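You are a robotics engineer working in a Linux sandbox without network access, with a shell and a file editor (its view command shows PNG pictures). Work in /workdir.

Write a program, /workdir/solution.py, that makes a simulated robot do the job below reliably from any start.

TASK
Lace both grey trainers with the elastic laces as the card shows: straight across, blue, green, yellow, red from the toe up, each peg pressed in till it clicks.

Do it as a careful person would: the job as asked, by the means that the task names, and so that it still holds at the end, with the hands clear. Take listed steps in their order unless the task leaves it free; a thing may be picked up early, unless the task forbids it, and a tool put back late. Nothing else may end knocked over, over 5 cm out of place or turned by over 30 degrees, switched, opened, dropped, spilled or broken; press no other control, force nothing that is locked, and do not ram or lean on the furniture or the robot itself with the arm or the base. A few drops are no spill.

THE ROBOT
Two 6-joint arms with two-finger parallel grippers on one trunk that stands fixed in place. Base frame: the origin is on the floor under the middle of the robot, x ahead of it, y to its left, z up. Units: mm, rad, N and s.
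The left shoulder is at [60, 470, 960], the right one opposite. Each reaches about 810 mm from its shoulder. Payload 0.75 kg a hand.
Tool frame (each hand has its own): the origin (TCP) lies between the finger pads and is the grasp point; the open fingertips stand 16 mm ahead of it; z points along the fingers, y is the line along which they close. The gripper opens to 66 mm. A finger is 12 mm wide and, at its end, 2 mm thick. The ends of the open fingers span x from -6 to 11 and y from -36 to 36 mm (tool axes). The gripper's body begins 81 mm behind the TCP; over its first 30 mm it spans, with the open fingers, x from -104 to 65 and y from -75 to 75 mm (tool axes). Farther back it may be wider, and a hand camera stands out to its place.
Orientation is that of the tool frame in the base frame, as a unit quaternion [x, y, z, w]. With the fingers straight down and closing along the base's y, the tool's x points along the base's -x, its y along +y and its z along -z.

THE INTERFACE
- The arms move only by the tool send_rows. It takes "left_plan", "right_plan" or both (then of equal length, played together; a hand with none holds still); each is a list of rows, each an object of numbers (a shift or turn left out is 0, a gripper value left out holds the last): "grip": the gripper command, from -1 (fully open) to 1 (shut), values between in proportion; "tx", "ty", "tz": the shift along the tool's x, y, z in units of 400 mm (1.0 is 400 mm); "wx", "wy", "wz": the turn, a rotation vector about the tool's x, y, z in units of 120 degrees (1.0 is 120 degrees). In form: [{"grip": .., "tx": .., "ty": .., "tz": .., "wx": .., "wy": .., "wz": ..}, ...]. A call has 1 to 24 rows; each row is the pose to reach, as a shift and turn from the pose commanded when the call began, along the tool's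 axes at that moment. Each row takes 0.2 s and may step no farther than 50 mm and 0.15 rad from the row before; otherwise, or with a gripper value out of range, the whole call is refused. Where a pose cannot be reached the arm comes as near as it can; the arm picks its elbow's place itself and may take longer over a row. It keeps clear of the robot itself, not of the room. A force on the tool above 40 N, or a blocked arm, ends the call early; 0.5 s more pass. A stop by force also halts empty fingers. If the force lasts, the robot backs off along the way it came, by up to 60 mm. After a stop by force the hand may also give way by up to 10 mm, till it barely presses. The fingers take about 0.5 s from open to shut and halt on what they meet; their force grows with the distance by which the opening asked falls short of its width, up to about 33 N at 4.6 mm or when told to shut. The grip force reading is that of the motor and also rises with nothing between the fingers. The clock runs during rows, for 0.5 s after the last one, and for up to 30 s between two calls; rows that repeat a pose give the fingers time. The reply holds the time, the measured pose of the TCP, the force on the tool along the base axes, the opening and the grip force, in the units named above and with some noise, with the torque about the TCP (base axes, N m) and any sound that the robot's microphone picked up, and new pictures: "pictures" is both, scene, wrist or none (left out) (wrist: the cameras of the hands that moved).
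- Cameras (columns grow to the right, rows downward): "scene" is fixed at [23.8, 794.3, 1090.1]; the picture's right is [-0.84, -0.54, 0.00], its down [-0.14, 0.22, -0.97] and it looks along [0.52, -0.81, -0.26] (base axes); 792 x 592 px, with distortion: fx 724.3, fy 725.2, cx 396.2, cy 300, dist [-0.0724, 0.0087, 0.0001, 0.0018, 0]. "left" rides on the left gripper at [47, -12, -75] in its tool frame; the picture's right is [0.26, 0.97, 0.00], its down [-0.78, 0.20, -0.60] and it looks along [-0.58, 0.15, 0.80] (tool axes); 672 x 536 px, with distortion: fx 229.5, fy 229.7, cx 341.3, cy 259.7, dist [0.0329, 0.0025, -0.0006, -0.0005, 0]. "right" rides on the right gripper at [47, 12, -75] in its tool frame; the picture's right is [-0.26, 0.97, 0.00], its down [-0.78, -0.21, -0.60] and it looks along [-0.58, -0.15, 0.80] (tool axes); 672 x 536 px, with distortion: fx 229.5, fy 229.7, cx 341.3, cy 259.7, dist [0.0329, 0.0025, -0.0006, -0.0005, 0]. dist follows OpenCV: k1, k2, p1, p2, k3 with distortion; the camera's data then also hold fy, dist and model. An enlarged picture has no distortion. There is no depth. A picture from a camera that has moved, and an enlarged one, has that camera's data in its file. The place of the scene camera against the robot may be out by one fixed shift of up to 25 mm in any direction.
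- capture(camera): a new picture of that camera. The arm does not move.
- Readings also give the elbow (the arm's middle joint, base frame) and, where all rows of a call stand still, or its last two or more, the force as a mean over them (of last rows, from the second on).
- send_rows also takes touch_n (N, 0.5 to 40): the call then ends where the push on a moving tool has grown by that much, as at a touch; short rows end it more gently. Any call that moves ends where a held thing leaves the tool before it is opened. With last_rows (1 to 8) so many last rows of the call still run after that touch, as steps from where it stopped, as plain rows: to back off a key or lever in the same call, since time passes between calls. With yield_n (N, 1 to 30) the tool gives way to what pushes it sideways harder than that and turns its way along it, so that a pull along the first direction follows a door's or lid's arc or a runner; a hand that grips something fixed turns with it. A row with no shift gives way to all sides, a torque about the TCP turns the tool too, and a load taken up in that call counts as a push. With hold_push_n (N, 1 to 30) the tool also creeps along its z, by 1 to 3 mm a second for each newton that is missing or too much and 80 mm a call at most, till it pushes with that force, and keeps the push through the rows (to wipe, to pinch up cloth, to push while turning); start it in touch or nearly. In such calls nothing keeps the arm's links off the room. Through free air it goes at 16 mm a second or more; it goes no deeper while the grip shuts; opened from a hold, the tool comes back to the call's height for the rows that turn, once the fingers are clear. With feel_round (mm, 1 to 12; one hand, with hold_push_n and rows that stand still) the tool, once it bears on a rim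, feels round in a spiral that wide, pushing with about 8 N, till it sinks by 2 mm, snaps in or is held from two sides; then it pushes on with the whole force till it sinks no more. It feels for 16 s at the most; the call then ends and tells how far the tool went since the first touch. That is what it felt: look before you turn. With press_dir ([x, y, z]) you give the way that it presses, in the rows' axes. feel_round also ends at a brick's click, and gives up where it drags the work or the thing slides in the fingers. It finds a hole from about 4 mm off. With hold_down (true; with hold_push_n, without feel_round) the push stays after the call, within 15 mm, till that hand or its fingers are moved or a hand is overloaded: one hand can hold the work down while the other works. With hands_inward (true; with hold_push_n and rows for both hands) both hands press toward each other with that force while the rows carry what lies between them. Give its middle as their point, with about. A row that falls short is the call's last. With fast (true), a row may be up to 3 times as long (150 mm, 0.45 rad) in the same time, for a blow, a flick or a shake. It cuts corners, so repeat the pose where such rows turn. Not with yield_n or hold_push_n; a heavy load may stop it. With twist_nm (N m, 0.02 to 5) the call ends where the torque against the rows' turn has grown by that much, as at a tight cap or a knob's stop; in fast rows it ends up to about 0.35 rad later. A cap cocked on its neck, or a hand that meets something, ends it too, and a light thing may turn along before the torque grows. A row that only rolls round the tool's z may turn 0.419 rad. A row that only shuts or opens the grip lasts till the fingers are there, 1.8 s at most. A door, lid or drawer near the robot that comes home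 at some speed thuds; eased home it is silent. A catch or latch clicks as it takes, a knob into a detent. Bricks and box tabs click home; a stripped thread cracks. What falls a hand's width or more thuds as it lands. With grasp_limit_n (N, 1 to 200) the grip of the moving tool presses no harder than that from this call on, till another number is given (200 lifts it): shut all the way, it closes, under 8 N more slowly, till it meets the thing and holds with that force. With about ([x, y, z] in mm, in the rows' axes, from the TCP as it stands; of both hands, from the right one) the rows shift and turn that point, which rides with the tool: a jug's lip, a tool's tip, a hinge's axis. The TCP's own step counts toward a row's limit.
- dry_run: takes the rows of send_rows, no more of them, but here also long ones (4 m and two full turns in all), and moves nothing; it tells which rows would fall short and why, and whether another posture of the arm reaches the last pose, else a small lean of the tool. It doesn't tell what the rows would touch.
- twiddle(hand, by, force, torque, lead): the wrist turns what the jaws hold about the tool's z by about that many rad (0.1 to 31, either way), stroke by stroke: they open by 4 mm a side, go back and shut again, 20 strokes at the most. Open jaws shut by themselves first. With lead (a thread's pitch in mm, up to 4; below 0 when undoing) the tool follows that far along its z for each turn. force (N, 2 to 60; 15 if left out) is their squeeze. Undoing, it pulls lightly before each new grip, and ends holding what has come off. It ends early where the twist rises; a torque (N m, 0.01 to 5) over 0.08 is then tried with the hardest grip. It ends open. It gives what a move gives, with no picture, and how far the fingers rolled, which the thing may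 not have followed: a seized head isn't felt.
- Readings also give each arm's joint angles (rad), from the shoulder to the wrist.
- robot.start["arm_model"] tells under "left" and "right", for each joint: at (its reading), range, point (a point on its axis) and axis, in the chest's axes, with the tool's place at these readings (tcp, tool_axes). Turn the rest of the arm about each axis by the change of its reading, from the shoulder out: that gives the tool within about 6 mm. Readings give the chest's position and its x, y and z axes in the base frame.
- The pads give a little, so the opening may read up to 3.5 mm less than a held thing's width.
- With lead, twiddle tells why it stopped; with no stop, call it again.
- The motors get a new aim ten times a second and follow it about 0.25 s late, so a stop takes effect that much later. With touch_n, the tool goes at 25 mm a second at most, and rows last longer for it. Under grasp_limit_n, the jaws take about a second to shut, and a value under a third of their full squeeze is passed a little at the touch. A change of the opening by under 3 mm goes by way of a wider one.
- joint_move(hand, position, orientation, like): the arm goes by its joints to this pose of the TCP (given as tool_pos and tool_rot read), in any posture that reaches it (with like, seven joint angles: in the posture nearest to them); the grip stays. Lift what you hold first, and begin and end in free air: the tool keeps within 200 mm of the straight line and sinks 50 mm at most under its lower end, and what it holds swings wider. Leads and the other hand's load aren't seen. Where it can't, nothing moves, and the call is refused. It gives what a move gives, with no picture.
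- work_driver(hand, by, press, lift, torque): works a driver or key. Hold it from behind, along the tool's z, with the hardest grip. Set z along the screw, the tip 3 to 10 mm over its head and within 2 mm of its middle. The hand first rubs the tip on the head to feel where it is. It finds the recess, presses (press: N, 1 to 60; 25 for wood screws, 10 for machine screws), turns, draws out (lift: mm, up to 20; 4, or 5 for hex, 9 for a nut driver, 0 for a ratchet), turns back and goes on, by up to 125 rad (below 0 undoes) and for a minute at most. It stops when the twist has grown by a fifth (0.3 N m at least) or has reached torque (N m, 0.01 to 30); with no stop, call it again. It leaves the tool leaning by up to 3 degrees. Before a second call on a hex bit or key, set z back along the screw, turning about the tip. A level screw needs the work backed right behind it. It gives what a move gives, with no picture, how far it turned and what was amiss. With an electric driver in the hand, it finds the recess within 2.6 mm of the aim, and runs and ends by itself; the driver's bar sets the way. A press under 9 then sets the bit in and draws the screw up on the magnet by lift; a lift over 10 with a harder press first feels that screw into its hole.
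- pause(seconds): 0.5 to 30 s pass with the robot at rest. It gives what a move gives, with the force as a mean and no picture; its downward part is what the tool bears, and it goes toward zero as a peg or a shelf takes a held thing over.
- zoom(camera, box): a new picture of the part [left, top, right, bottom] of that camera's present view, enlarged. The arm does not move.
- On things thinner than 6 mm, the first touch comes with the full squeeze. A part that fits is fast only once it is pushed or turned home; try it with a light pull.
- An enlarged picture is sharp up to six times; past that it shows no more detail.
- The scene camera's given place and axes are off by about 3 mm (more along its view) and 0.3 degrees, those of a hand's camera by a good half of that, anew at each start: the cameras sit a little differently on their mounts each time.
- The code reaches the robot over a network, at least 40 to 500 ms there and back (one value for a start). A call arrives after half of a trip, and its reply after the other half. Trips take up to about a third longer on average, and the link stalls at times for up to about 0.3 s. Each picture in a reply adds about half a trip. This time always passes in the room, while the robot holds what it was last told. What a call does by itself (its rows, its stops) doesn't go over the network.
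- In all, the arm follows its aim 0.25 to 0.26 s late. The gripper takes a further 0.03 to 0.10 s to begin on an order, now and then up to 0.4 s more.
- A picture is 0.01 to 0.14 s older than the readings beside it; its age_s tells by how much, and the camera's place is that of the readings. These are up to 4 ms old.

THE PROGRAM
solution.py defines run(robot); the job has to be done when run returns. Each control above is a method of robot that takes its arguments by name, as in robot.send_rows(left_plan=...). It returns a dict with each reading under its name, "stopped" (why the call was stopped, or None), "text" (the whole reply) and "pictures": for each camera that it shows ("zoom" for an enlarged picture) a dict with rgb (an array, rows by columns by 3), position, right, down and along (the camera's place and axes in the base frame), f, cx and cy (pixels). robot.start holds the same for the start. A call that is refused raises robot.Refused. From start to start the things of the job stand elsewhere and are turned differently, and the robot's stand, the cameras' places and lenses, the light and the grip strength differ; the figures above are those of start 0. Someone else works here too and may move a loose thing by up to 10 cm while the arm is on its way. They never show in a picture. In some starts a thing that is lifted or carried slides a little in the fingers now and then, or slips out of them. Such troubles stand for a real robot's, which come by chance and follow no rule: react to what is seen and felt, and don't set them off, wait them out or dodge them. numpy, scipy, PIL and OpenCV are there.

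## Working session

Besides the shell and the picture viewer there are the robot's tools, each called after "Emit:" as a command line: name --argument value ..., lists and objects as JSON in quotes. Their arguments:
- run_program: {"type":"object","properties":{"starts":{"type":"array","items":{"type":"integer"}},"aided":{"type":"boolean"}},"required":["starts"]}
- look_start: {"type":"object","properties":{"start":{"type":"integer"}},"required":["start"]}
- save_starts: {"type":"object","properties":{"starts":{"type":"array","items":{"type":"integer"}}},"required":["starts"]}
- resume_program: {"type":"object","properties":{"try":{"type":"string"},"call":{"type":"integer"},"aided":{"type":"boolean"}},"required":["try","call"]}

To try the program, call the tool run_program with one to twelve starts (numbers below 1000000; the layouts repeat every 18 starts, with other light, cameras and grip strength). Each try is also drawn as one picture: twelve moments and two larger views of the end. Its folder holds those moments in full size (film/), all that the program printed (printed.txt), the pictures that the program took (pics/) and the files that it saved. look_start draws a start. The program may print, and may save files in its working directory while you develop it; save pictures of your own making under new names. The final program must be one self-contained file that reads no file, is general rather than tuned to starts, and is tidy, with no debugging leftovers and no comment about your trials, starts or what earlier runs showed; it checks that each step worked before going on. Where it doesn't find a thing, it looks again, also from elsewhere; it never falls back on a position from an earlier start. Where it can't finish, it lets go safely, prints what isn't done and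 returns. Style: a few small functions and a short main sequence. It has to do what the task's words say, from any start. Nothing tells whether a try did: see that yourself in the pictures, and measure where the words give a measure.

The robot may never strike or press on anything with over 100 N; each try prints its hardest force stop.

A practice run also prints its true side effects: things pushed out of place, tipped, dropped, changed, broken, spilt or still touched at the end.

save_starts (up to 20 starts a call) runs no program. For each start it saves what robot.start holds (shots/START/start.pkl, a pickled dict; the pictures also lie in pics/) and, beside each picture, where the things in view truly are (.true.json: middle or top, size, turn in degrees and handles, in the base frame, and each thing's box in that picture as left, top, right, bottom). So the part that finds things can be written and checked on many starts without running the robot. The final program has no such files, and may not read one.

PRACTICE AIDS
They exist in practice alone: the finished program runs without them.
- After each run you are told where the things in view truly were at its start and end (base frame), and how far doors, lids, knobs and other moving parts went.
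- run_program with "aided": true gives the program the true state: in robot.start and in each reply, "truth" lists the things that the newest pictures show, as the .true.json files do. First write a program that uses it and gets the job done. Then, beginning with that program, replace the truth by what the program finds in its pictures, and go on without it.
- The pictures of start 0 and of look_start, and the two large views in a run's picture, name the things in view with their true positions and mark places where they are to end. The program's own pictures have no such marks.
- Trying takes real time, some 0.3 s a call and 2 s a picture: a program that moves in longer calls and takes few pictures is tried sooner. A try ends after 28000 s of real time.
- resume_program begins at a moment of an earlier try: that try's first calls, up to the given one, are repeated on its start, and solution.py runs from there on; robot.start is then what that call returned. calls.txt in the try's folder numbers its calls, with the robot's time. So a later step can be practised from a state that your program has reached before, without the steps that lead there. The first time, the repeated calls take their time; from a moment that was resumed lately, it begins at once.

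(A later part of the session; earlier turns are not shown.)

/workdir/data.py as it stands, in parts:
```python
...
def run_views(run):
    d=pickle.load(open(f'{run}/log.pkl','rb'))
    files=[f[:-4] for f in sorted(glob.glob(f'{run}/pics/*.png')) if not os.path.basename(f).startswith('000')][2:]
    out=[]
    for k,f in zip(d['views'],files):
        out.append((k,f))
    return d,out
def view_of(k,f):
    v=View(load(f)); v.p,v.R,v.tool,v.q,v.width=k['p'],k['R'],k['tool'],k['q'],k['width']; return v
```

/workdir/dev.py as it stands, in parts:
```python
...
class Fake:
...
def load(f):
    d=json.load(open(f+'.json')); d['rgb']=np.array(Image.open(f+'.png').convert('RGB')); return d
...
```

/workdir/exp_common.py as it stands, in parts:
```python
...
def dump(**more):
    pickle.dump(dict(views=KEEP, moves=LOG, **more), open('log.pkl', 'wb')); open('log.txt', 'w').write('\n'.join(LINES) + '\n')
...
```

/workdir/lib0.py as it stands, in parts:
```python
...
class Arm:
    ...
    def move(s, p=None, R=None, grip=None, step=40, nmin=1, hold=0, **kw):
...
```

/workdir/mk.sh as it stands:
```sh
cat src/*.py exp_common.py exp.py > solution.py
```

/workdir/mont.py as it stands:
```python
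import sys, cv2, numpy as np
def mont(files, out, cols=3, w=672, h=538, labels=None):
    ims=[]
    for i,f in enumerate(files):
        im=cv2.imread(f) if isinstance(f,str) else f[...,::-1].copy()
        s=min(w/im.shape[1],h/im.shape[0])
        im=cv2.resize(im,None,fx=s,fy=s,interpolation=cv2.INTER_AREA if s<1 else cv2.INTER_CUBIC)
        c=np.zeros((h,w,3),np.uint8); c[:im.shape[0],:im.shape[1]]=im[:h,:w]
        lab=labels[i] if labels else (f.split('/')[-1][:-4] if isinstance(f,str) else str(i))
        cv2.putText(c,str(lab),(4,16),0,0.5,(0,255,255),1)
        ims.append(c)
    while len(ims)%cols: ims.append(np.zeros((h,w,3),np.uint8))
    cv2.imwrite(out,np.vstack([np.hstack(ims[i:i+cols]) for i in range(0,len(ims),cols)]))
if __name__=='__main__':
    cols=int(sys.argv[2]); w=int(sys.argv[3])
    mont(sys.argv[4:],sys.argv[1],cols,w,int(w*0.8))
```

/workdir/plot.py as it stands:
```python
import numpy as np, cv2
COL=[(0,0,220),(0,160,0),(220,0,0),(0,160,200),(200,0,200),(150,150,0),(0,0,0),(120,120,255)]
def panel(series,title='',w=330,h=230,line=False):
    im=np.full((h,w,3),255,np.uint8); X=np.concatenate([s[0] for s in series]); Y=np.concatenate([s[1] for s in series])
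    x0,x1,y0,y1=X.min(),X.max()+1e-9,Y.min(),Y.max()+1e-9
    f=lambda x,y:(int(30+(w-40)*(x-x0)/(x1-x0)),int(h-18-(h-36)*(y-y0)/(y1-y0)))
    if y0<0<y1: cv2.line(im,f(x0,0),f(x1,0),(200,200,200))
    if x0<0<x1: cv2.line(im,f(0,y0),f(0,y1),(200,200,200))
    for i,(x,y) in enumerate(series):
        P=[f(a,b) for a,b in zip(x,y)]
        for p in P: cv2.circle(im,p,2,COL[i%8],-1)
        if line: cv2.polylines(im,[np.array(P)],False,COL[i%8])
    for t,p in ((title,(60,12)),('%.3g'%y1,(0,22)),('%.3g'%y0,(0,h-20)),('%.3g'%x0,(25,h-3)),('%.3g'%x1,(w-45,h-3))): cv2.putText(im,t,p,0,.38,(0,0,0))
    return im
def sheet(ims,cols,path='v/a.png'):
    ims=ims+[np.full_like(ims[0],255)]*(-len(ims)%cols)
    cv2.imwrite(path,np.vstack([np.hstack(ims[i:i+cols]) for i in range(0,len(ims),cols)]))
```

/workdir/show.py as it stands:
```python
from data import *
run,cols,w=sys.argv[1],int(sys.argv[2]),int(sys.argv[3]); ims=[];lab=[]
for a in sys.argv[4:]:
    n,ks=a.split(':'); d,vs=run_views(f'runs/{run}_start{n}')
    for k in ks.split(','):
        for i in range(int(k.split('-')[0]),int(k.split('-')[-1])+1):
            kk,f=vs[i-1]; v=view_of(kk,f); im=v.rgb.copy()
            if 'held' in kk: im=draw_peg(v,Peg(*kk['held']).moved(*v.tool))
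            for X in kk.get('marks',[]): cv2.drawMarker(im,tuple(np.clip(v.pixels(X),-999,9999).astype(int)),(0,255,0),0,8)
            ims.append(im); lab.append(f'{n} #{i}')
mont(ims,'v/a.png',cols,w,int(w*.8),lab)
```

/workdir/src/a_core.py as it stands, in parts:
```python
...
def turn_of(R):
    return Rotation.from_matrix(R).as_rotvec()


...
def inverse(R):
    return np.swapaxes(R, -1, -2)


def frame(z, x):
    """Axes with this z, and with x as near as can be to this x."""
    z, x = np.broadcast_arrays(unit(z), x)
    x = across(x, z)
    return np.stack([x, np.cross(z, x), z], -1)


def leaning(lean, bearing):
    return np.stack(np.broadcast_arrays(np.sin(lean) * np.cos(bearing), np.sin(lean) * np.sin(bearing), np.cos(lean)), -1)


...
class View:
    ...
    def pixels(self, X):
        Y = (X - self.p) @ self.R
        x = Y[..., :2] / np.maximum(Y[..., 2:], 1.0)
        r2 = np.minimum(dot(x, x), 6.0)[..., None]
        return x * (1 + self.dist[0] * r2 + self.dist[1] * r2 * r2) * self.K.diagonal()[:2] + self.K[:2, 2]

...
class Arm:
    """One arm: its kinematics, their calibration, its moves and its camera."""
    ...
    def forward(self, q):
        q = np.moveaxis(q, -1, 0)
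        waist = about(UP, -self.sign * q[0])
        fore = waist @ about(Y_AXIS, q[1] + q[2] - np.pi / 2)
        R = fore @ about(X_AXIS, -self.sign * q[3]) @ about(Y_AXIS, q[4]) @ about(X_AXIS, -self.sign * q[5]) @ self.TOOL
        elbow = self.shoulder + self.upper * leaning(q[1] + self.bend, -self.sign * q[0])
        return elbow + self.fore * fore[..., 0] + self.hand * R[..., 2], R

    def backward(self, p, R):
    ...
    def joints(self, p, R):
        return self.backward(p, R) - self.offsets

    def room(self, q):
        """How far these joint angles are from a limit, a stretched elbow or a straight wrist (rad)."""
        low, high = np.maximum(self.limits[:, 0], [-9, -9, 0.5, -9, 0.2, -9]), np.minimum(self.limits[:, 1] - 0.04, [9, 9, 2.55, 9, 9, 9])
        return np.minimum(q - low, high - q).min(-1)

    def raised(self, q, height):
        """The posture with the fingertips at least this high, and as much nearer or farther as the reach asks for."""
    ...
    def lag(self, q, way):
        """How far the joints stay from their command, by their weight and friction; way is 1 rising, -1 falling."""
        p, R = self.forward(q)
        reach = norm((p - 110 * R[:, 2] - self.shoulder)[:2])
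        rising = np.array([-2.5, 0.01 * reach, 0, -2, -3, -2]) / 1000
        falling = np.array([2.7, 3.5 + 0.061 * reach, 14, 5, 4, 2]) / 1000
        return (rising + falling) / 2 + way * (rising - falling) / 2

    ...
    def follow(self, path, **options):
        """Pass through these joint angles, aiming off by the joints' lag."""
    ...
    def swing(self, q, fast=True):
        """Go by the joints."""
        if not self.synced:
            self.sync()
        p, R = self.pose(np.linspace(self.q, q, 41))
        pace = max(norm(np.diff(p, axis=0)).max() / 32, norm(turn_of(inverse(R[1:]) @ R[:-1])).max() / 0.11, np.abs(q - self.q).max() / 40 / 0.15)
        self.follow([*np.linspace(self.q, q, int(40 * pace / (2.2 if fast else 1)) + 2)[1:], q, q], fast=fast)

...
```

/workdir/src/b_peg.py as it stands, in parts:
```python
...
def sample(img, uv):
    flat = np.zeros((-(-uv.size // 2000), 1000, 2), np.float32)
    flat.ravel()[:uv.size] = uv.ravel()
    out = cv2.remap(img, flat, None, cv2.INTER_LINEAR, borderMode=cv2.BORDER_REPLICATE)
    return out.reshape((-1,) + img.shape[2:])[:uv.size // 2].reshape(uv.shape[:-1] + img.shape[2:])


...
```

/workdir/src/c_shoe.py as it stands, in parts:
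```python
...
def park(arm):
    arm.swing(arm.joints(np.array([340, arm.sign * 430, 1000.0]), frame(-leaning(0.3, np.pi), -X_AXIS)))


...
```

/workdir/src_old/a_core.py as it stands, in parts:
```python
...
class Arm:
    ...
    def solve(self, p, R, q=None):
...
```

View /workdir/v/a.png

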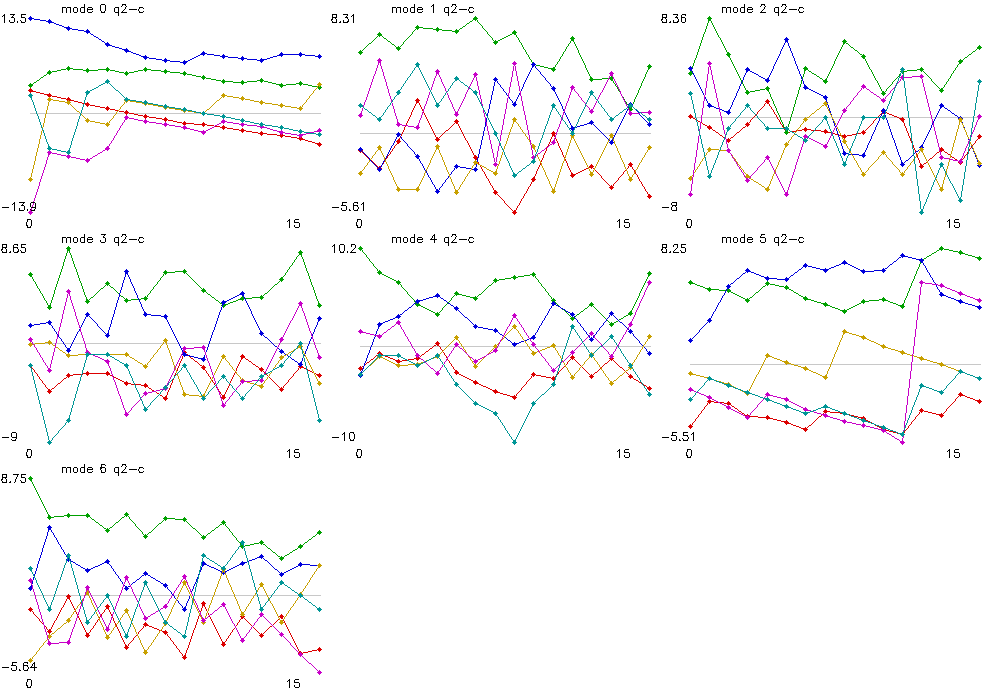

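```bash
cd /workdir
cat > t24.py <<'E'
from dev import *
np.set_printoptions(precision=1)
A={s:Arm(Fake(0),s) for s in ('left','right')}
def feats(a,q):
    def V(q):
        p,R=a.forward(q); w=p-a.hand*R[...,2]; e=a.upper*np.cos(q[...,1]+a.bend)
        return np.stack([e,w[...,2],100*R[...,2,2],100*R[...,2,0]],-1)
    return (V(q+1e-5*np.eye(6))-V(q))/1e-5   # 6x4
rows=[]
for f in sorted(glob.glob('runs/016_*/log.pkl')):
    d=pickle.load(open(f,'rb')); prev={}
    for side,q,c,way,t,n in d['moves']:
        if side in prev and n>3: rows.append((f,side,feats(A[side],q),(q-c)*1000,way,np.abs(q-prev[side]),q))
        prev[side]=q
print(len(rows))
F=np.array([r[2] for r in rows]); Y=np.array([r[3] for r in rows]); W=np.array([r[4] for r in rows]); D=np.array([r[5] for r in rows]); Q=np.array([r[6] for r in rows]); S=np.array([r[0]+r[1] for r in rows])
for j in range(6):
    ok=(np.abs(W[:,j])==1)&(D[:,j]>.05)&(np.abs(Q[:,4])>.4)
    for m in ([.5,1,.7,-.1],):
        tau=F[ok,j]@m
        X=np.c_[F[ok,j],W[ok,j],W[ok,j]*np.abs(tau)]
        x=least_squares(lambda x:np.r_[X@x-Y[ok,j],1e-2*x],np.zeros(6),loss='soft_l1',f_scale=2).x; r=Y[ok,j]-X@x
        old=np.array([A[rr[1]].lag(rr[6],rr[4])[j]*1000 for rr,o in zip(rows,ok) if o])
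        print(j,ok.sum(),np.round(x[:4]*1000,1),x[4].round(2),(x[5]*1000).round(1),'sd',r.std().round(2),'old',np.sqrt(((Y[ok,j]-old)**2).mean()).round(2),'per-arm width sd',np.std([np.mean((r*W[ok,j])[S[ok]==s]) for s in set(S)]).round(2),'mean sd',np.std([np.mean(r[S[ok]==s]) for s in set(S)]).round(2),'tau',np.abs(tau).mean().round())
E
python t24.py
```

```text
Traceback (most recent call last):
  File "/workdir/t24.py", line 12, in <module>
    for side,q,c,way,t,n in d['moves']:
        ^^^^^^^^^^^^^^^^
ValueError: not enough values to unpack (expected 6, got 5)
```

```bash
cd /workdir && python - <<'E'
s=open('t24.py').read()
s=s.replace("for side,q,c,way,t,n in d['moves']:","for side,q,c,way,*_ in d['moves']:").replace(" and n>3","").replace("glob.glob('runs/016_*/log.pkl')","glob.glob('runs/01[67]_*/log.pkl')")
open('t24.py','w').write(s)
E
python t24.py
```

```text
1461
0 730 [ 0.  -1.9  0.1  0. ] -1.2 -0.1 sd 5.67 old 5.81 per-arm width sd 1.89 mean sd 3.36 tau 0.0
1 762 [-17.4 -33.1 -29.4   6.5] -2.62 -19.4 sd 6.59 old 6.78 per-arm width sd 1.99 mean sd 1.48 tau 500.0
2 833 [  0.  -30.3 -16.3 -10.7] -7.96 2.7 sd 15.53 old 15.8 per-arm width sd 4.11 mean sd 3.8 tau 272.0
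3 759 [  0.    0.1 -60.8  17.3] -2.37 -41.2 sd 24.92 old 24.78 per-arm width sd nan mean sd nan tau 19.0
4 766 [  0.    2.7 -30.2   6.1] -2.73 -3.0 sd 12.23 old 12.29 per-arm width sd 2.36 mean sd 1.87 tau 17.0
5 910 [ 0.  -0.8 -2.2 22.6] -3.8 -154.8 sd 30.02 old 30.46 per-arm width sd 5.48 mean sd 7.75 tau 1.0
numpy/_core/fromnumeric.py:3860: RuntimeWarning: Mean of empty slice.
  return _methods._mean(a, axis=axis, dtype=dtype,
numpy/_core/_methods.py:144: RuntimeWarning: invalid value encountered in scalar divide
  ret = ret.dtype.type(ret / rcount)
```

```bash
cd /workdir && cat > exp.py <<'E'
def run(robot):
    R = []; rng = np.random.default_rng(int(robot.start['left_tool_pos'][0] * 10))
    arms = [Arm(robot, s) for s in ('left', 'right')]
    for A in arms: park(A)
    for A in arms:
        n = 0
        while n < 14:
            X = np.array([rng.uniform(270, 580), A.sign * rng.uniform(80, 450), 900])
            Rr = frame(-leaning(rng.uniform(0, 1.1), rng.uniform(0, 6.28)), rng.normal(size=3)); q = A.joints(X, Rr)
            if A.room(q) < .12 or (X - 200 * Rr[:, 2])[0] > 560: continue
            n += 1; A.swing(A.raised(A.q, 960)); A.swing(A.raised(q, 960)); A.swing(q); s = rng.choice([-1, 1], 6)
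            for k in (1, -1, 1):
                q0 = A.q; A.follow(np.linspace(A.q, q + k * s * .025, 5)[[1, 2, 3, 4, 4]])
                R.append((A.side, A.q, A.backward(*A.aim), k * s, A.q - q0, A.reply[A.side + '_contact_force'], A.reply[A.side + '_wrist_torque']))
        park(A)
    pickle.dump(R, open('r.pkl', 'wb'))
E
sh mk.sh
cat > t24.py <<'E'
from dev import *
np.set_printoptions(precision=1)
A={s:Arm(Fake(0),s) for s in ('left','right')}
def feats(a,q):
    def V(q):
        p,R=a.forward(q); w=p-a.hand*R[...,2]; e=a.upper*np.cos(q[...,1]+a.bend)
        return np.stack([e,w[...,2],100*R[...,2,2],100*R[...,2,0]],-1)
    return (V(q+1e-5*np.eye(6))-V(q))/1e-5   # 6x4
rows=[]
for f in sorted(glob.glob('runs/021_*/r.pkl')):
    for side,q,c,way,dq,*_ in pickle.load(open(f,'rb')):
        rows.append((f,side,feats(A[side],q),((q-c+np.pi)%(2*np.pi)-np.pi)*1000,way,dq*way,q))
F=np.array([r[2] for r in rows]); Y=np.array([r[3] for r in rows]); W=np.array([r[4] for r in rows]); D=np.array([r[5] for r in rows]); Q=np.array([r[6] for r in rows]); S=np.array([r[0]+r[1] for r in rows])
for j in range(6):
    ok=(D[:,j]>.01)&(np.abs(Q[:,4])>.4)
    tau=F[ok,j]@[.5,1,.8,-.1]
    X=np.c_[tau,W[ok,j],W[ok,j]*np.abs(tau)]
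    x=least_squares(lambda x:np.r_[X@x-Y[ok,j],1e-2*x],np.zeros(3),loss='soft_l1',f_scale=2).x; r=Y[ok,j]-X@x
    old=np.array([A[rr[1]].lag(rr[6],rr[4])[j]*1000 for rr,o in zip(rows,ok) if o])
    X2=np.c_[F[ok,j],X[:,1:]]; x2=np.linalg.solve(X2.T@X2+np.eye(6),X2.T@Y[ok,j])
    print(j,ok.sum(),np.round(x*[1000,1,1000],1),'sd',r.std().round(2),'free',(x2[:4]*1000).round(),(Y[ok,j]-X2@x2).std().round(2),'old',np.sqrt(((Y[ok,j]-old)**2).mean()).round(2),'per-arm width',np.array([np.mean((r*W[ok,j])[S[ok]==s]) for s in sorted(set(S))]),'mean',np.array([np.mean(r[S[ok]==s]) for s in sorted(set(S))]),'tau',np.abs(tau).mean().round())
E
```

```text
(no output)
```

Emit:
run_program --starts '[0,1,2]'

```text
start 0: the program ran to its end; ended at 328 s after 177 calls; force stops 0; side effects: none; picture: runs/021_start0/film.png
truly, at the start (base frame, mm): blue elastic lace middle [446.0, 368.0, 744.0]; blue lace peg middle [440.0, 340.0, 746.0], turned 69.0 degrees; blue lace peg middle [458.0, 393.0, 746.0], turned -107.0 degrees; blue elastic lace middle [472.0, -139.0, 747.0]; blue lace peg middle [496.0, -154.0, 746.0], turned 150.0 degrees; blue lace peg middle [445.0, -137.0, 746.0], turned -9.0 degrees; green elastic lace middle [496.0, 265.0, 756.0]; green lace peg middle [512.0, 291.0, 758.0], turned -127.0 degrees; green lace peg middle [473.0, 245.0, 758.0], turned 46.0 degrees; green elastic lace middle [407.0, -194.0, 744.0]; green lace peg middle [419.0, -221.0, 746.0], turned 113.0 degrees; green lace peg middle [411.0, -164.0, 746.0], turned -96.0 degrees; yellow elastic lace middle [385.0, 328.0, 748.0]; yellow lace peg middle [378.0, 360.0, 746.0], turned -65.0 degrees; yellow lace peg middle [396.0, 298.0, 746.0], turned 99.0 degrees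; yellow elastic lace middle [554.0, -94.0, 746.0]
truly, at the end (base frame, mm): blue elastic lace middle [446.0, 368.0, 744.0]; blue lace peg middle [440.0, 340.0, 746.0], turned 69.0 degrees; blue lace peg middle [458.0, 393.0, 746.0], turned -107.0 degrees; blue elastic lace middle [472.0, -139.0, 747.0]; blue lace peg middle [496.0, -154.0, 746.0], turned 150.0 degrees; blue lace peg middle [445.0, -137.0, 746.0], turned -9.0 degrees; green elastic lace middle [496.0, 265.0, 756.0]; green lace peg middle [512.0, 291.0, 758.0], turned -127.0 degrees; green lace peg middle [473.0, 245.0, 758.0], turned 46.0 degrees; green elastic lace middle [407.0, -194.0, 744.0]; green lace peg middle [419.0, -221.0, 746.0], turned 113.0 degrees; green lace peg middle [411.0, -164.0, 746.0], turned -96.0 degrees; yellow elastic lace middle [385.0, 328.0, 748.0]; yellow lace peg middle [378.0, 360.0, 746.0], turned -65.0 degrees; yellow lace peg middle [396.0, 298.0, 746.0], turned 99.0 degrees; yellow elastic lace middle [554.0, -94.0, 746.0]

start 1: the program ran to its end; ended at 316 s after 176 calls; force stops 0; side effects: none; picture: runs/021_start1/film.png
truly, at the start (base frame, mm): blue elastic lace middle [423.0, 339.0, 746.0]; blue lace peg middle [418.0, 311.0, 746.0], turned 72.0 degrees; blue lace peg middle [435.0, 364.0, 746.0], turned -108.0 degrees; blue elastic lace middle [416.0, -227.0, 757.0]; blue lace peg middle [419.0, -255.0, 758.0], turned 88.0 degrees; blue lace peg middle [423.0, -200.0, 758.0], turned -94.0 degrees; green elastic lace middle [489.0, 338.0, 746.0]; green lace peg middle [459.0, 333.0, 750.0], turned 6.0 degrees; green lace peg middle [519.0, 344.0, 750.0], turned -167.0 degrees; green elastic lace middle [606.0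, -168.0, 746.0]; green lace peg middle [620.0, -196.0, 746.0], turned 126.0 degrees; green lace peg middle [587.0, -143.0, 746.0], turned -63.0 degrees; yellow elastic lace middle [380.0, 320.0, 748.0]; yellow lace peg middle [360.0, 295.0, 746.0], turned 60.0 degrees; yellow lace peg middle [394.0, 349.0, 746.0], turned -125.0 degrees; yellow elastic lace middle [456.0, -234.0, 760.0]
truly, at the end (base frame, mm): blue elastic lace middle [423.0, 339.0, 746.0]; blue lace peg middle [418.0, 311.0, 746.0], turned 72.0 degrees; blue lace peg middle [435.0, 364.0, 746.0], turned -108.0 degrees; blue elastic lace middle [416.0, -227.0, 757.0]; blue lace peg middle [419.0, -255.0, 758.0], turned 88.0 degrees; blue lace peg middle [423.0, -200.0, 758.0], turned -94.0 degrees; green elastic lace middle [489.0, 338.0, 746.0]; green lace peg middle [459.0, 333.0, 750.0], turned 6.0 degrees; green lace peg middle [519.0, 344.0, 750.0], turned -167.0 degrees; green elastic lace middle [606.0, -168.0, 746.0]; green lace peg middle [620.0, -196.0, 746.0], turned 126.0 degrees; green lace peg middle [587.0, -143.0, 746.0], turned -63.0 degrees; yellow elastic lace middle [380.0, 320.0, 748.0]; yellow lace peg middle [360.0, 295.0, 746.0], turned 60.0 degrees; yellow lace peg middle [394.0, 349.0, 746.0], turned -125.0 degrees; yellow elastic lace middle [456.0, -234.0, 760.0]

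start 2: the program ran to its end; ended at 303 s after 178 calls; force stops 0; side effects: none; picture: runs/021_start2/film.png
truly, at the start (base frame, mm): blue elastic lace middle [427.0, 341.0, 746.0]; blue lace peg middle [444.0, 318.0, 746.0], turned 136.0 degrees; blue lace peg middle [404.0, 358.0, 746.0], turned -47.0 degrees; blue elastic lace middle [543.0, -176.0, 745.0]; blue lace peg middle [534.0, -202.0, 746.0], turned 75.0 degrees; blue lace peg middle [542.0, -148.0, 746.0], turned -94.0 degrees; green elastic lace middle [488.0, 426.0, 744.0]; green lace peg middle [459.0, 417.0, 746.0], turned 25.0 degrees; green lace peg middle [515.0, 441.0, 746.0], turned -160.0 degrees; green elastic lace middle [592.0, -217.0, 744.0]; green lace peg middle [604.0, -245.0, 746.0], turned 113.0 degrees; green lace peg middle [595.0, -187.0, 746.0], turned -94.0 degrees; yellow elastic lace middle [327.0, 225.0, 743.0]; yellow lace peg middle [343.0, 198.0, 746.0], turned 121.0 degrees; yellow lace peg middle [323.0, 256.0, 746.0], turned -83.0 degrees; yellow elastic lace middle [480.0, -158.0, 746.0]
truly, at the end (base frame, mm): blue elastic lace middle [427.0, 341.0, 746.0]; blue lace peg middle [444.0, 318.0, 746.0], turned 136.0 degrees; blue lace peg middle [404.0, 358.0, 746.0], turned -47.0 degrees; blue elastic lace middle [543.0, -176.0, 745.0]; blue lace peg middle [534.0, -202.0, 746.0], turned 75.0 degrees; blue lace peg middle [542.0, -148.0, 746.0], turned -94.0 degrees; green elastic lace middle [488.0, 426.0, 744.0]; green lace peg middle [459.0, 417.0, 746.0], turned 25.0 degrees; green lace peg middle [515.0, 441.0, 746.0], turned -160.0 degrees; green elastic lace middle [592.0, -217.0, 744.0]; green lace peg middle [604.0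, -245.0, 746.0], turned 113.0 degrees; green lace peg middle [595.0, -187.0, 746.0], turned -94.0 degrees; yellow elastic lace middle [327.0, 225.0, 743.0]; yellow lace peg middle [343.0, 198.0, 746.0], turned 121.0 degrees; yellow lace peg middle [323.0, 256.0, 746.0], turned -83.0 degrees; yellow elastic lace middle [480.0, -158.0, 746.0]
```

```bash
cd /workdir && python t24.py
```

```text
0 247 [ 1.9 -2.4  0.7] sd 2.07 free [ 0.  0. -0. -0.] 2.07 old 2.08 per-arm width [-0.5 -0.2  0.5 -0.4  0.2  0.5] mean [-0.2 -0.3  0.4  0.5  1.1 -0.4] tau 0.0
1 247 [-33.   -2.8 -19.6] sd 2.75 free [-30. -27. -19.   6.] 2.7 old 3.07 per-arm width [ 1.1 -0.1 -0.  -0.6 -0.1 -0.2] mean [-0.2  0.4 -0.1  0.4 -0.5 -0.9] tau 499.0
2 247 [-30.5  -9.6  11.4] sd 4.4 free [  0. -31. -22.  -8.] 4.35 old 4.54 per-arm width [ 0.4  0.5 -0.7  0.4  0.2 -0.3] mean [-0.1  1.3  0.1 -1.  -0.7  0.6] tau 257.0
3 246 [-90.7  -2.3 -10.3] sd 3.23 free [  0.   0. -72.  10.] 3.22 old 4.53 per-arm width [ 0.3  0.3  0.2 -0.7 -0.8  0.3] mean [-0.6  0.3  0.1 -0.5 -1.1 -0.4] tau 24.0
4 247 [-60.3  -3.6  28.2] sd 3.39 free [  0.   0. -40.  20.] 3.28 old 3.92 per-arm width [ 0.5 -0.2 -0.3 -0.4 -0.1 -0. ] mean [ 0.7 -1.  -0.2  0.   1.7 -0.6] tau 23.0
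5 245 [-344.9   -2.9   57.7] sd 4.16 free [ 0.  0. -0. 33.] 4.15 old 4.46 per-arm width [-0.6  0.5  0.6 -0.2 -1.   0.3] mean [-0.4 -1.8 -0.6 -0.6  0.  -0.8] tau 3.0
```

```bash
cd /workdir && cat > t23.py <<'E'
from dev import *
np.set_printoptions(precision=2)
a=Arm(Fake(0),'left')
R=pickle.load(open(f'runs/020_start0/r.pkl','rb'))
for k in range(7):
    r=[x for x in R if x[0]==k][2:]
    c,q1,q2=(np.array([x[i] for x in r]) for i in (1,2,3))
    (pc,Rc),(p,Rr),(p1,_)=a.forward(c),a.forward(q2),a.forward(q1)
    e=p-pc; w=turn_of(Rr@inverse(Rc))*1000
    print(k,'pos sd',e.std(0),'diff/1.41',np.diff(e,axis=0).std(0)/1.41,'rot',w.std(0),np.diff(w,axis=0).std(0)/1.41,'creep',(p-p1).std(0))
E
python t23.py
```

```text
0 pos sd [0.47 0.58 0.69] diff/1.41 [0.22 0.12 0.12] rot [1.02 1.28 2.36] [0.68 0.98 1.57] creep [0.11 0.05 0.13]
1 pos sd [0.38 0.91 0.76] diff/1.41 [0.23 0.52 0.42] rot [0.85 2.41 1.42] [0.85 2.65 1.12] creep [0.12 0.13 0.18]
2 pos sd [0.63 0.38 0.52] diff/1.41 [0.43 0.35 0.36] rot [2.01 1.97 2.36] [2.09 2.06 2.48] creep [0.37 0.3  0.26]
3 pos sd [0.52 0.33 0.58] diff/1.41 [0.54 0.36 0.49] rot [1.49 2.89 3.09] [1.48 2.34 3.38] creep [0.34 0.19 0.27]
4 pos sd [0.47 0.41 0.65] diff/1.41 [0.32 0.34 0.43] rot [0.93 2.66 1.65] [0.82 2.43 0.99] creep [0.14 0.13 0.14]
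5 pos sd [0.72 0.31 0.6 ] diff/1.41 [0.5  0.25 0.37] rot [2.22 4.52 0.48] [1.24 2.68 0.45] creep [0.16 0.12 0.18]
6 pos sd [0.37 0.4  0.45] diff/1.41 [0.27 0.44 0.32] rot [1.68 2.1  1.98] [0.87 2.23 1.3 ] creep [0.26 0.17 0.11]
```

```bash
cd /workdir && cat > t25.py <<'E'
from dev import *
from plot import *
np.set_printoptions(precision=2)
A={s:Arm(Fake(0),s) for s in ('left','right')}
def jac(a,q):
    p,R=a.forward(q+np.vstack([np.zeros(6),1e-5*np.eye(6)])); return np.c_[(p[1:]-p[0])/1e-2, turn_of(R[1:]@R[0].T)/1e-5]
T=[];D=[];W=[]
for f in sorted(glob.glob('runs/021_*/r.pkl')):
    for side,q,c,way,dq,F,M in pickle.load(open(f,'rb')):
        if abs(q[4])>.4: T.append(jac(A[side],q)@np.r_[F,M]); D.append((q-c+np.pi)%(2*np.pi)-np.pi); W.append(way)
T,D,W=map(np.array,(T,D,W))
for j in range(6): print(j,'friction Nm',np.mean(T[:,j]*W[:,j]).round(3),'kp',(np.mean(T[:,j]*W[:,j])/np.mean(D[:,j]*W[:,j])).round(0))
r=pickle.load(open('runs/018_start2/r.pkl','rb'))
for q,c,F,M in r: print((q-c)*1000,jac(A['left'],q)@np.r_[F,M])
E
python t25.py
```

```text
0 friction Nm -0.135 kp 56.0
1 friction Nm -0.686 kp 55.0
2 friction Nm -1.421 kp 224.0
3 friction Nm -0.028 kp 10.0
4 friction Nm -0.024 kp 7.0
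5 friction Nm -0.005 kp 2.0
[ 0.27 22.29  7.    1.54  0.48  0.  ] [-0.29  0.47  0.34  0.01  0.09  0.03]
[ 0.39  4.39 22.42 -3.95 -6.81  1.82] [-1.2   1.13  2.83  0.27  2.34  0.01]
[-3.97  3.39 13.32 -3.65 -4.02  4.33] [ 0.36 -2.43 -1.7  -0.37 -0.41  0.03]
[-5.43  5.91 18.47 -1.44 -5.19  2.33] [-2.19  0.53  2.46 -0.15  2.31 -0.03]
[-3.74  6.06 -0.02  0.37  1.44 -5.  ] [ 0.07 -3.19 -2.48 -0.66 -0.75  0.02]
[ -3.57   4.05   2.11 -10.18  -1.65  -1.24] [ 0.19 -3.82 -2.21 -0.63 -0.29  0.02]
[ -3.18   2.29   2.42 -17.4   -3.93   3.55] [ 0.85 -6.24 -4.96 -1.26 -1.67  0.02]
[ -2.76   0.61   7.43 -18.45  -8.94   5.22] [ 1.18 -6.22 -5.27 -1.23 -2.02  0.03]
```

```bash
cd /workdir
cat data.py; python show.py 017 3 440 0:13 3:12,13 4:13 7:18 2:13
```

```text
from dev import *
def run_views(run):
    d=pickle.load(open(f'{run}/log.pkl','rb'))
    files=[f[:-4] for f in sorted(glob.glob(f'{run}/pics/*.png')) if not os.path.basename(f).startswith('000')][2:]
    out=[]
    for k,f in zip(d['views'],files):
        out.append((k,f))
    return d,out
def view_of(k,f):
    v=View(load(f)); v.p,v.R,v.tool,v.q,v.width=k['p'],k['R'],k['tool'],k['q'],k['width']; return v
```

View /workdir/v/a.png

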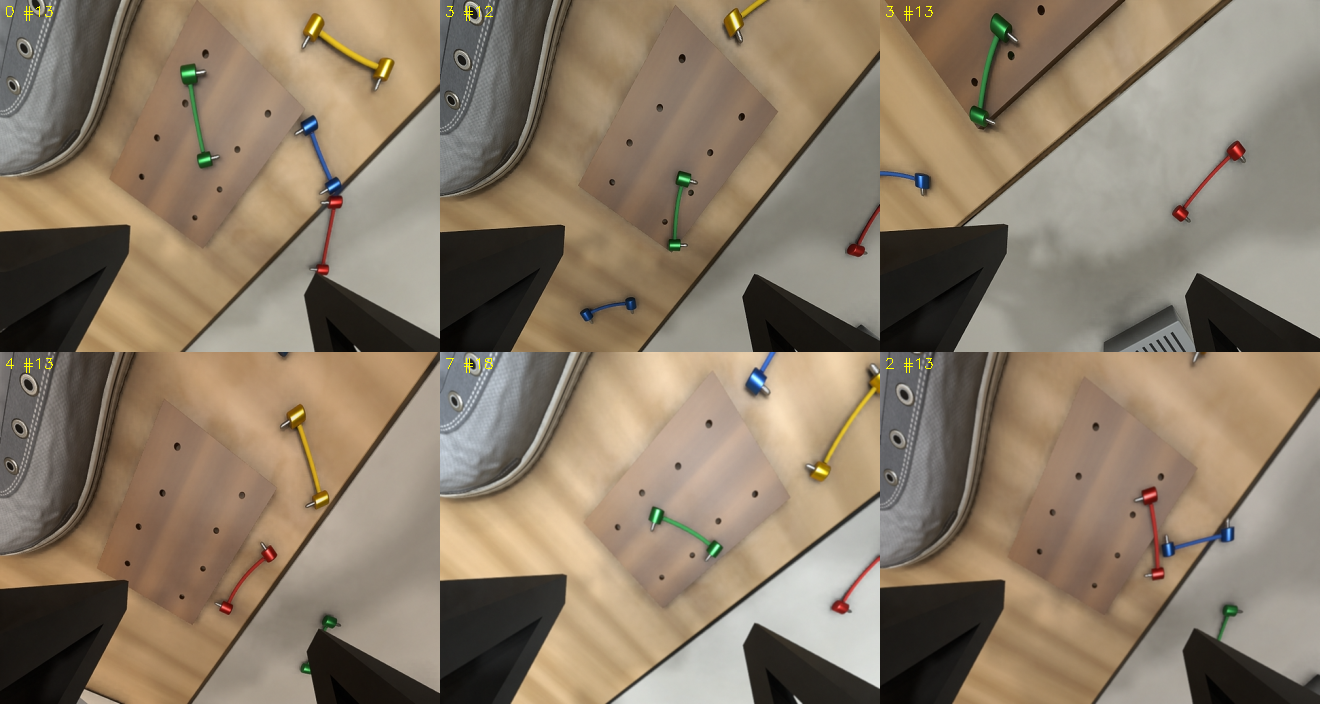

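```bash
cd /workdir && cat > t26.py <<'E'
from data import *
ims=[];lab=[]
def rect(v,c):
    x,y=np.meshgrid(np.arange(-120,120,.5),np.arange(-100,100,.5),indexing='ij')
    X=np.stack([c[0]-x,c[1]-y,x*0+752],-1); return sample(v.rgb,v.pixels(X))
for n,i in ((0,13),(4,13),(7,18)):
    d,vs=run_views(f'runs/017_start{n}'); v=view_of(*vs[i-1]); c=d['out']['left']['p']+[-15,150,0]
    im=rect(v,c); ims.append(im); lab.append(str(n))
    g=im.astype(np.float32).max(2); r=cv2.GaussianBlur(g,(0,0),2)/cv2.medianBlur(g.astype(np.uint8),31)
    _,_,st,ce=cv2.connectedComponentsWithStats((r<.6).astype(np.uint8)); P=np.array([(120-b/2,100-a/2) for (a,b),s in zip(ce,st) if 30<s[4]<130 and .7<s[2]/s[3]<1.4])
    print(n,P[np.argsort(P[:,0])].round(1).tolist())
mont(ims,'v/a.png',3,400,480,lab)
d,vs=run_views('runs/016_start1'); print([(i,k['side'],k['by'][:2]) for i,(k,f) in enumerate(vs)][8:30:2],len(vs))
E
python t26.py
```

```text
0 [[-51.4, 18.1], [-48.0, -46.6], [-32.5, -52.6], [-15.1, 15.5], [-12.1, -40.5], [7.7, -5.5], [12.8, 2.6], [20.9, 24.3], [24.3, -45.2], [57.1, 22.0], [60.1, -39.1]]
4 [[-18.4, -47.1], [-18.3, 17.6], [17.9, -42.7], [17.9, 13.2], [53.8, -49.5], [54.2, 20.1], [89.6, -45.3], [90.1, 15.8], [108.1, -39.2]]
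7 [[-67.8, -8.8], [-66.9, 55.9], [-31.7, -5.0], [-31.0, 51.1], [5.5, 57.7], [40.9, -8.6], [41.7, 53.0]]
[(8, 'left', 'ca'), (10, 'left', 'ca'), (12, 'left', 'ru'), (14, 'left', 'ru'), (16, 'left', 'ru'), (18, 'left', 'ru'), (20, 'left', 'ru'), (22, 'right', 'ca'), (24, 'right', 'ca'), (26, 'right', 'ca'), (28, 'right', 'ca')] 40
```

View /workdir/v/a.png

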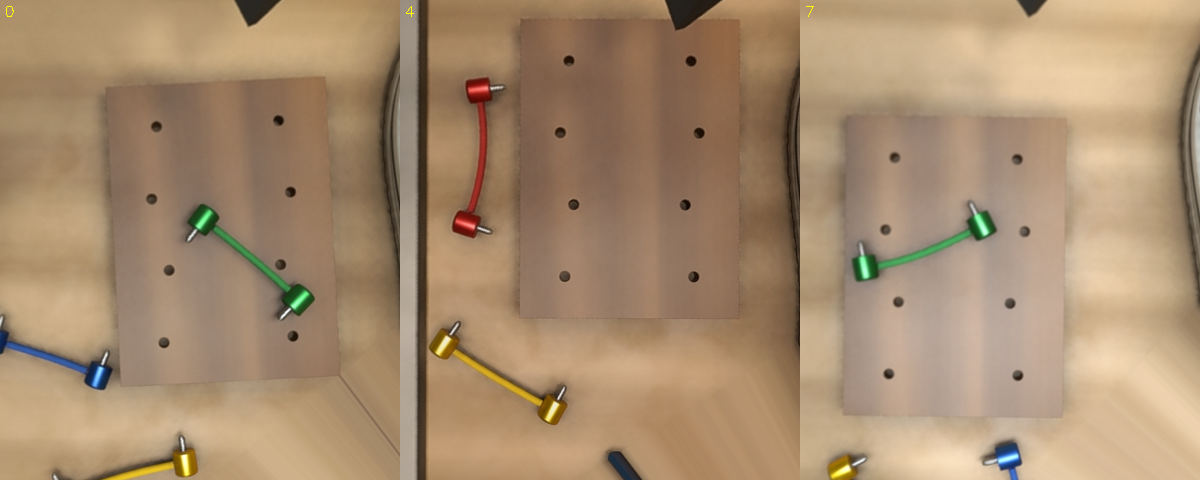

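```bash
cd /workdir
python - <<'E'
import json,glob
f=sorted(glob.glob('/workdir/shots/1/pics/*.true.json'))[0]; d=json.load(open(f)); 
d=d if isinstance(d,list) else d.get('things',d)
for t in d[:3]: print(t)
print([t for t in d if 'green lace peg' in str(t)][:2])
E
python show.py 017 4 330 3:19,23 7:28,34 0:17 4:30,40 2:20
```

```text
{'name': 'blue elastic lace', 'centre': [423.0, 339.0, 746.0], 'corners': [[417.0, 318.0, 746.0], [417.0, 318.0, 746.0], [430.0, 359.0, 746.0], [430.0, 359.0, 746.0]], 'top_z': 746.0, 'box': [400, 159, 425, 178]}
{'name': 'blue lace peg', 'centre': [418.0, 311.0, 746.0], 'size': [12.0, 12.0, 20.0], 'yaw': 72.0, 'tilt': 90, 'foot_top_z': [740.0, 752.0], 'box': [391, 151, 404, 166]}
{'name': 'blue lace peg', 'centre': [435.0, 364.0, 746.0], 'size': [12.0, 12.0, 20.0], 'yaw': -108.0, 'tilt': 90, 'foot_top_z': [740.0, 752.0], 'box': [420, 173, 433, 188]}
[{'name': 'green lace peg', 'centre': [459.0, 333.0, 750.0], 'size': [12.0, 12.0, 20.0], 'yaw': 6.0, 'tilt': 180, 'foot_top_z': [740.0, 760.0], 'box': [395, 187, 404, 197]}, {'name': 'green lace peg', 'centre': [519.0, 344.0, 750.0], 'size': [12.0, 12.0, 20.0], 'yaw': -167.0, 'tilt': 180, 'foot_top_z': [740.0, 760.0], 'box': [387, 224, 395, 233]}]
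```

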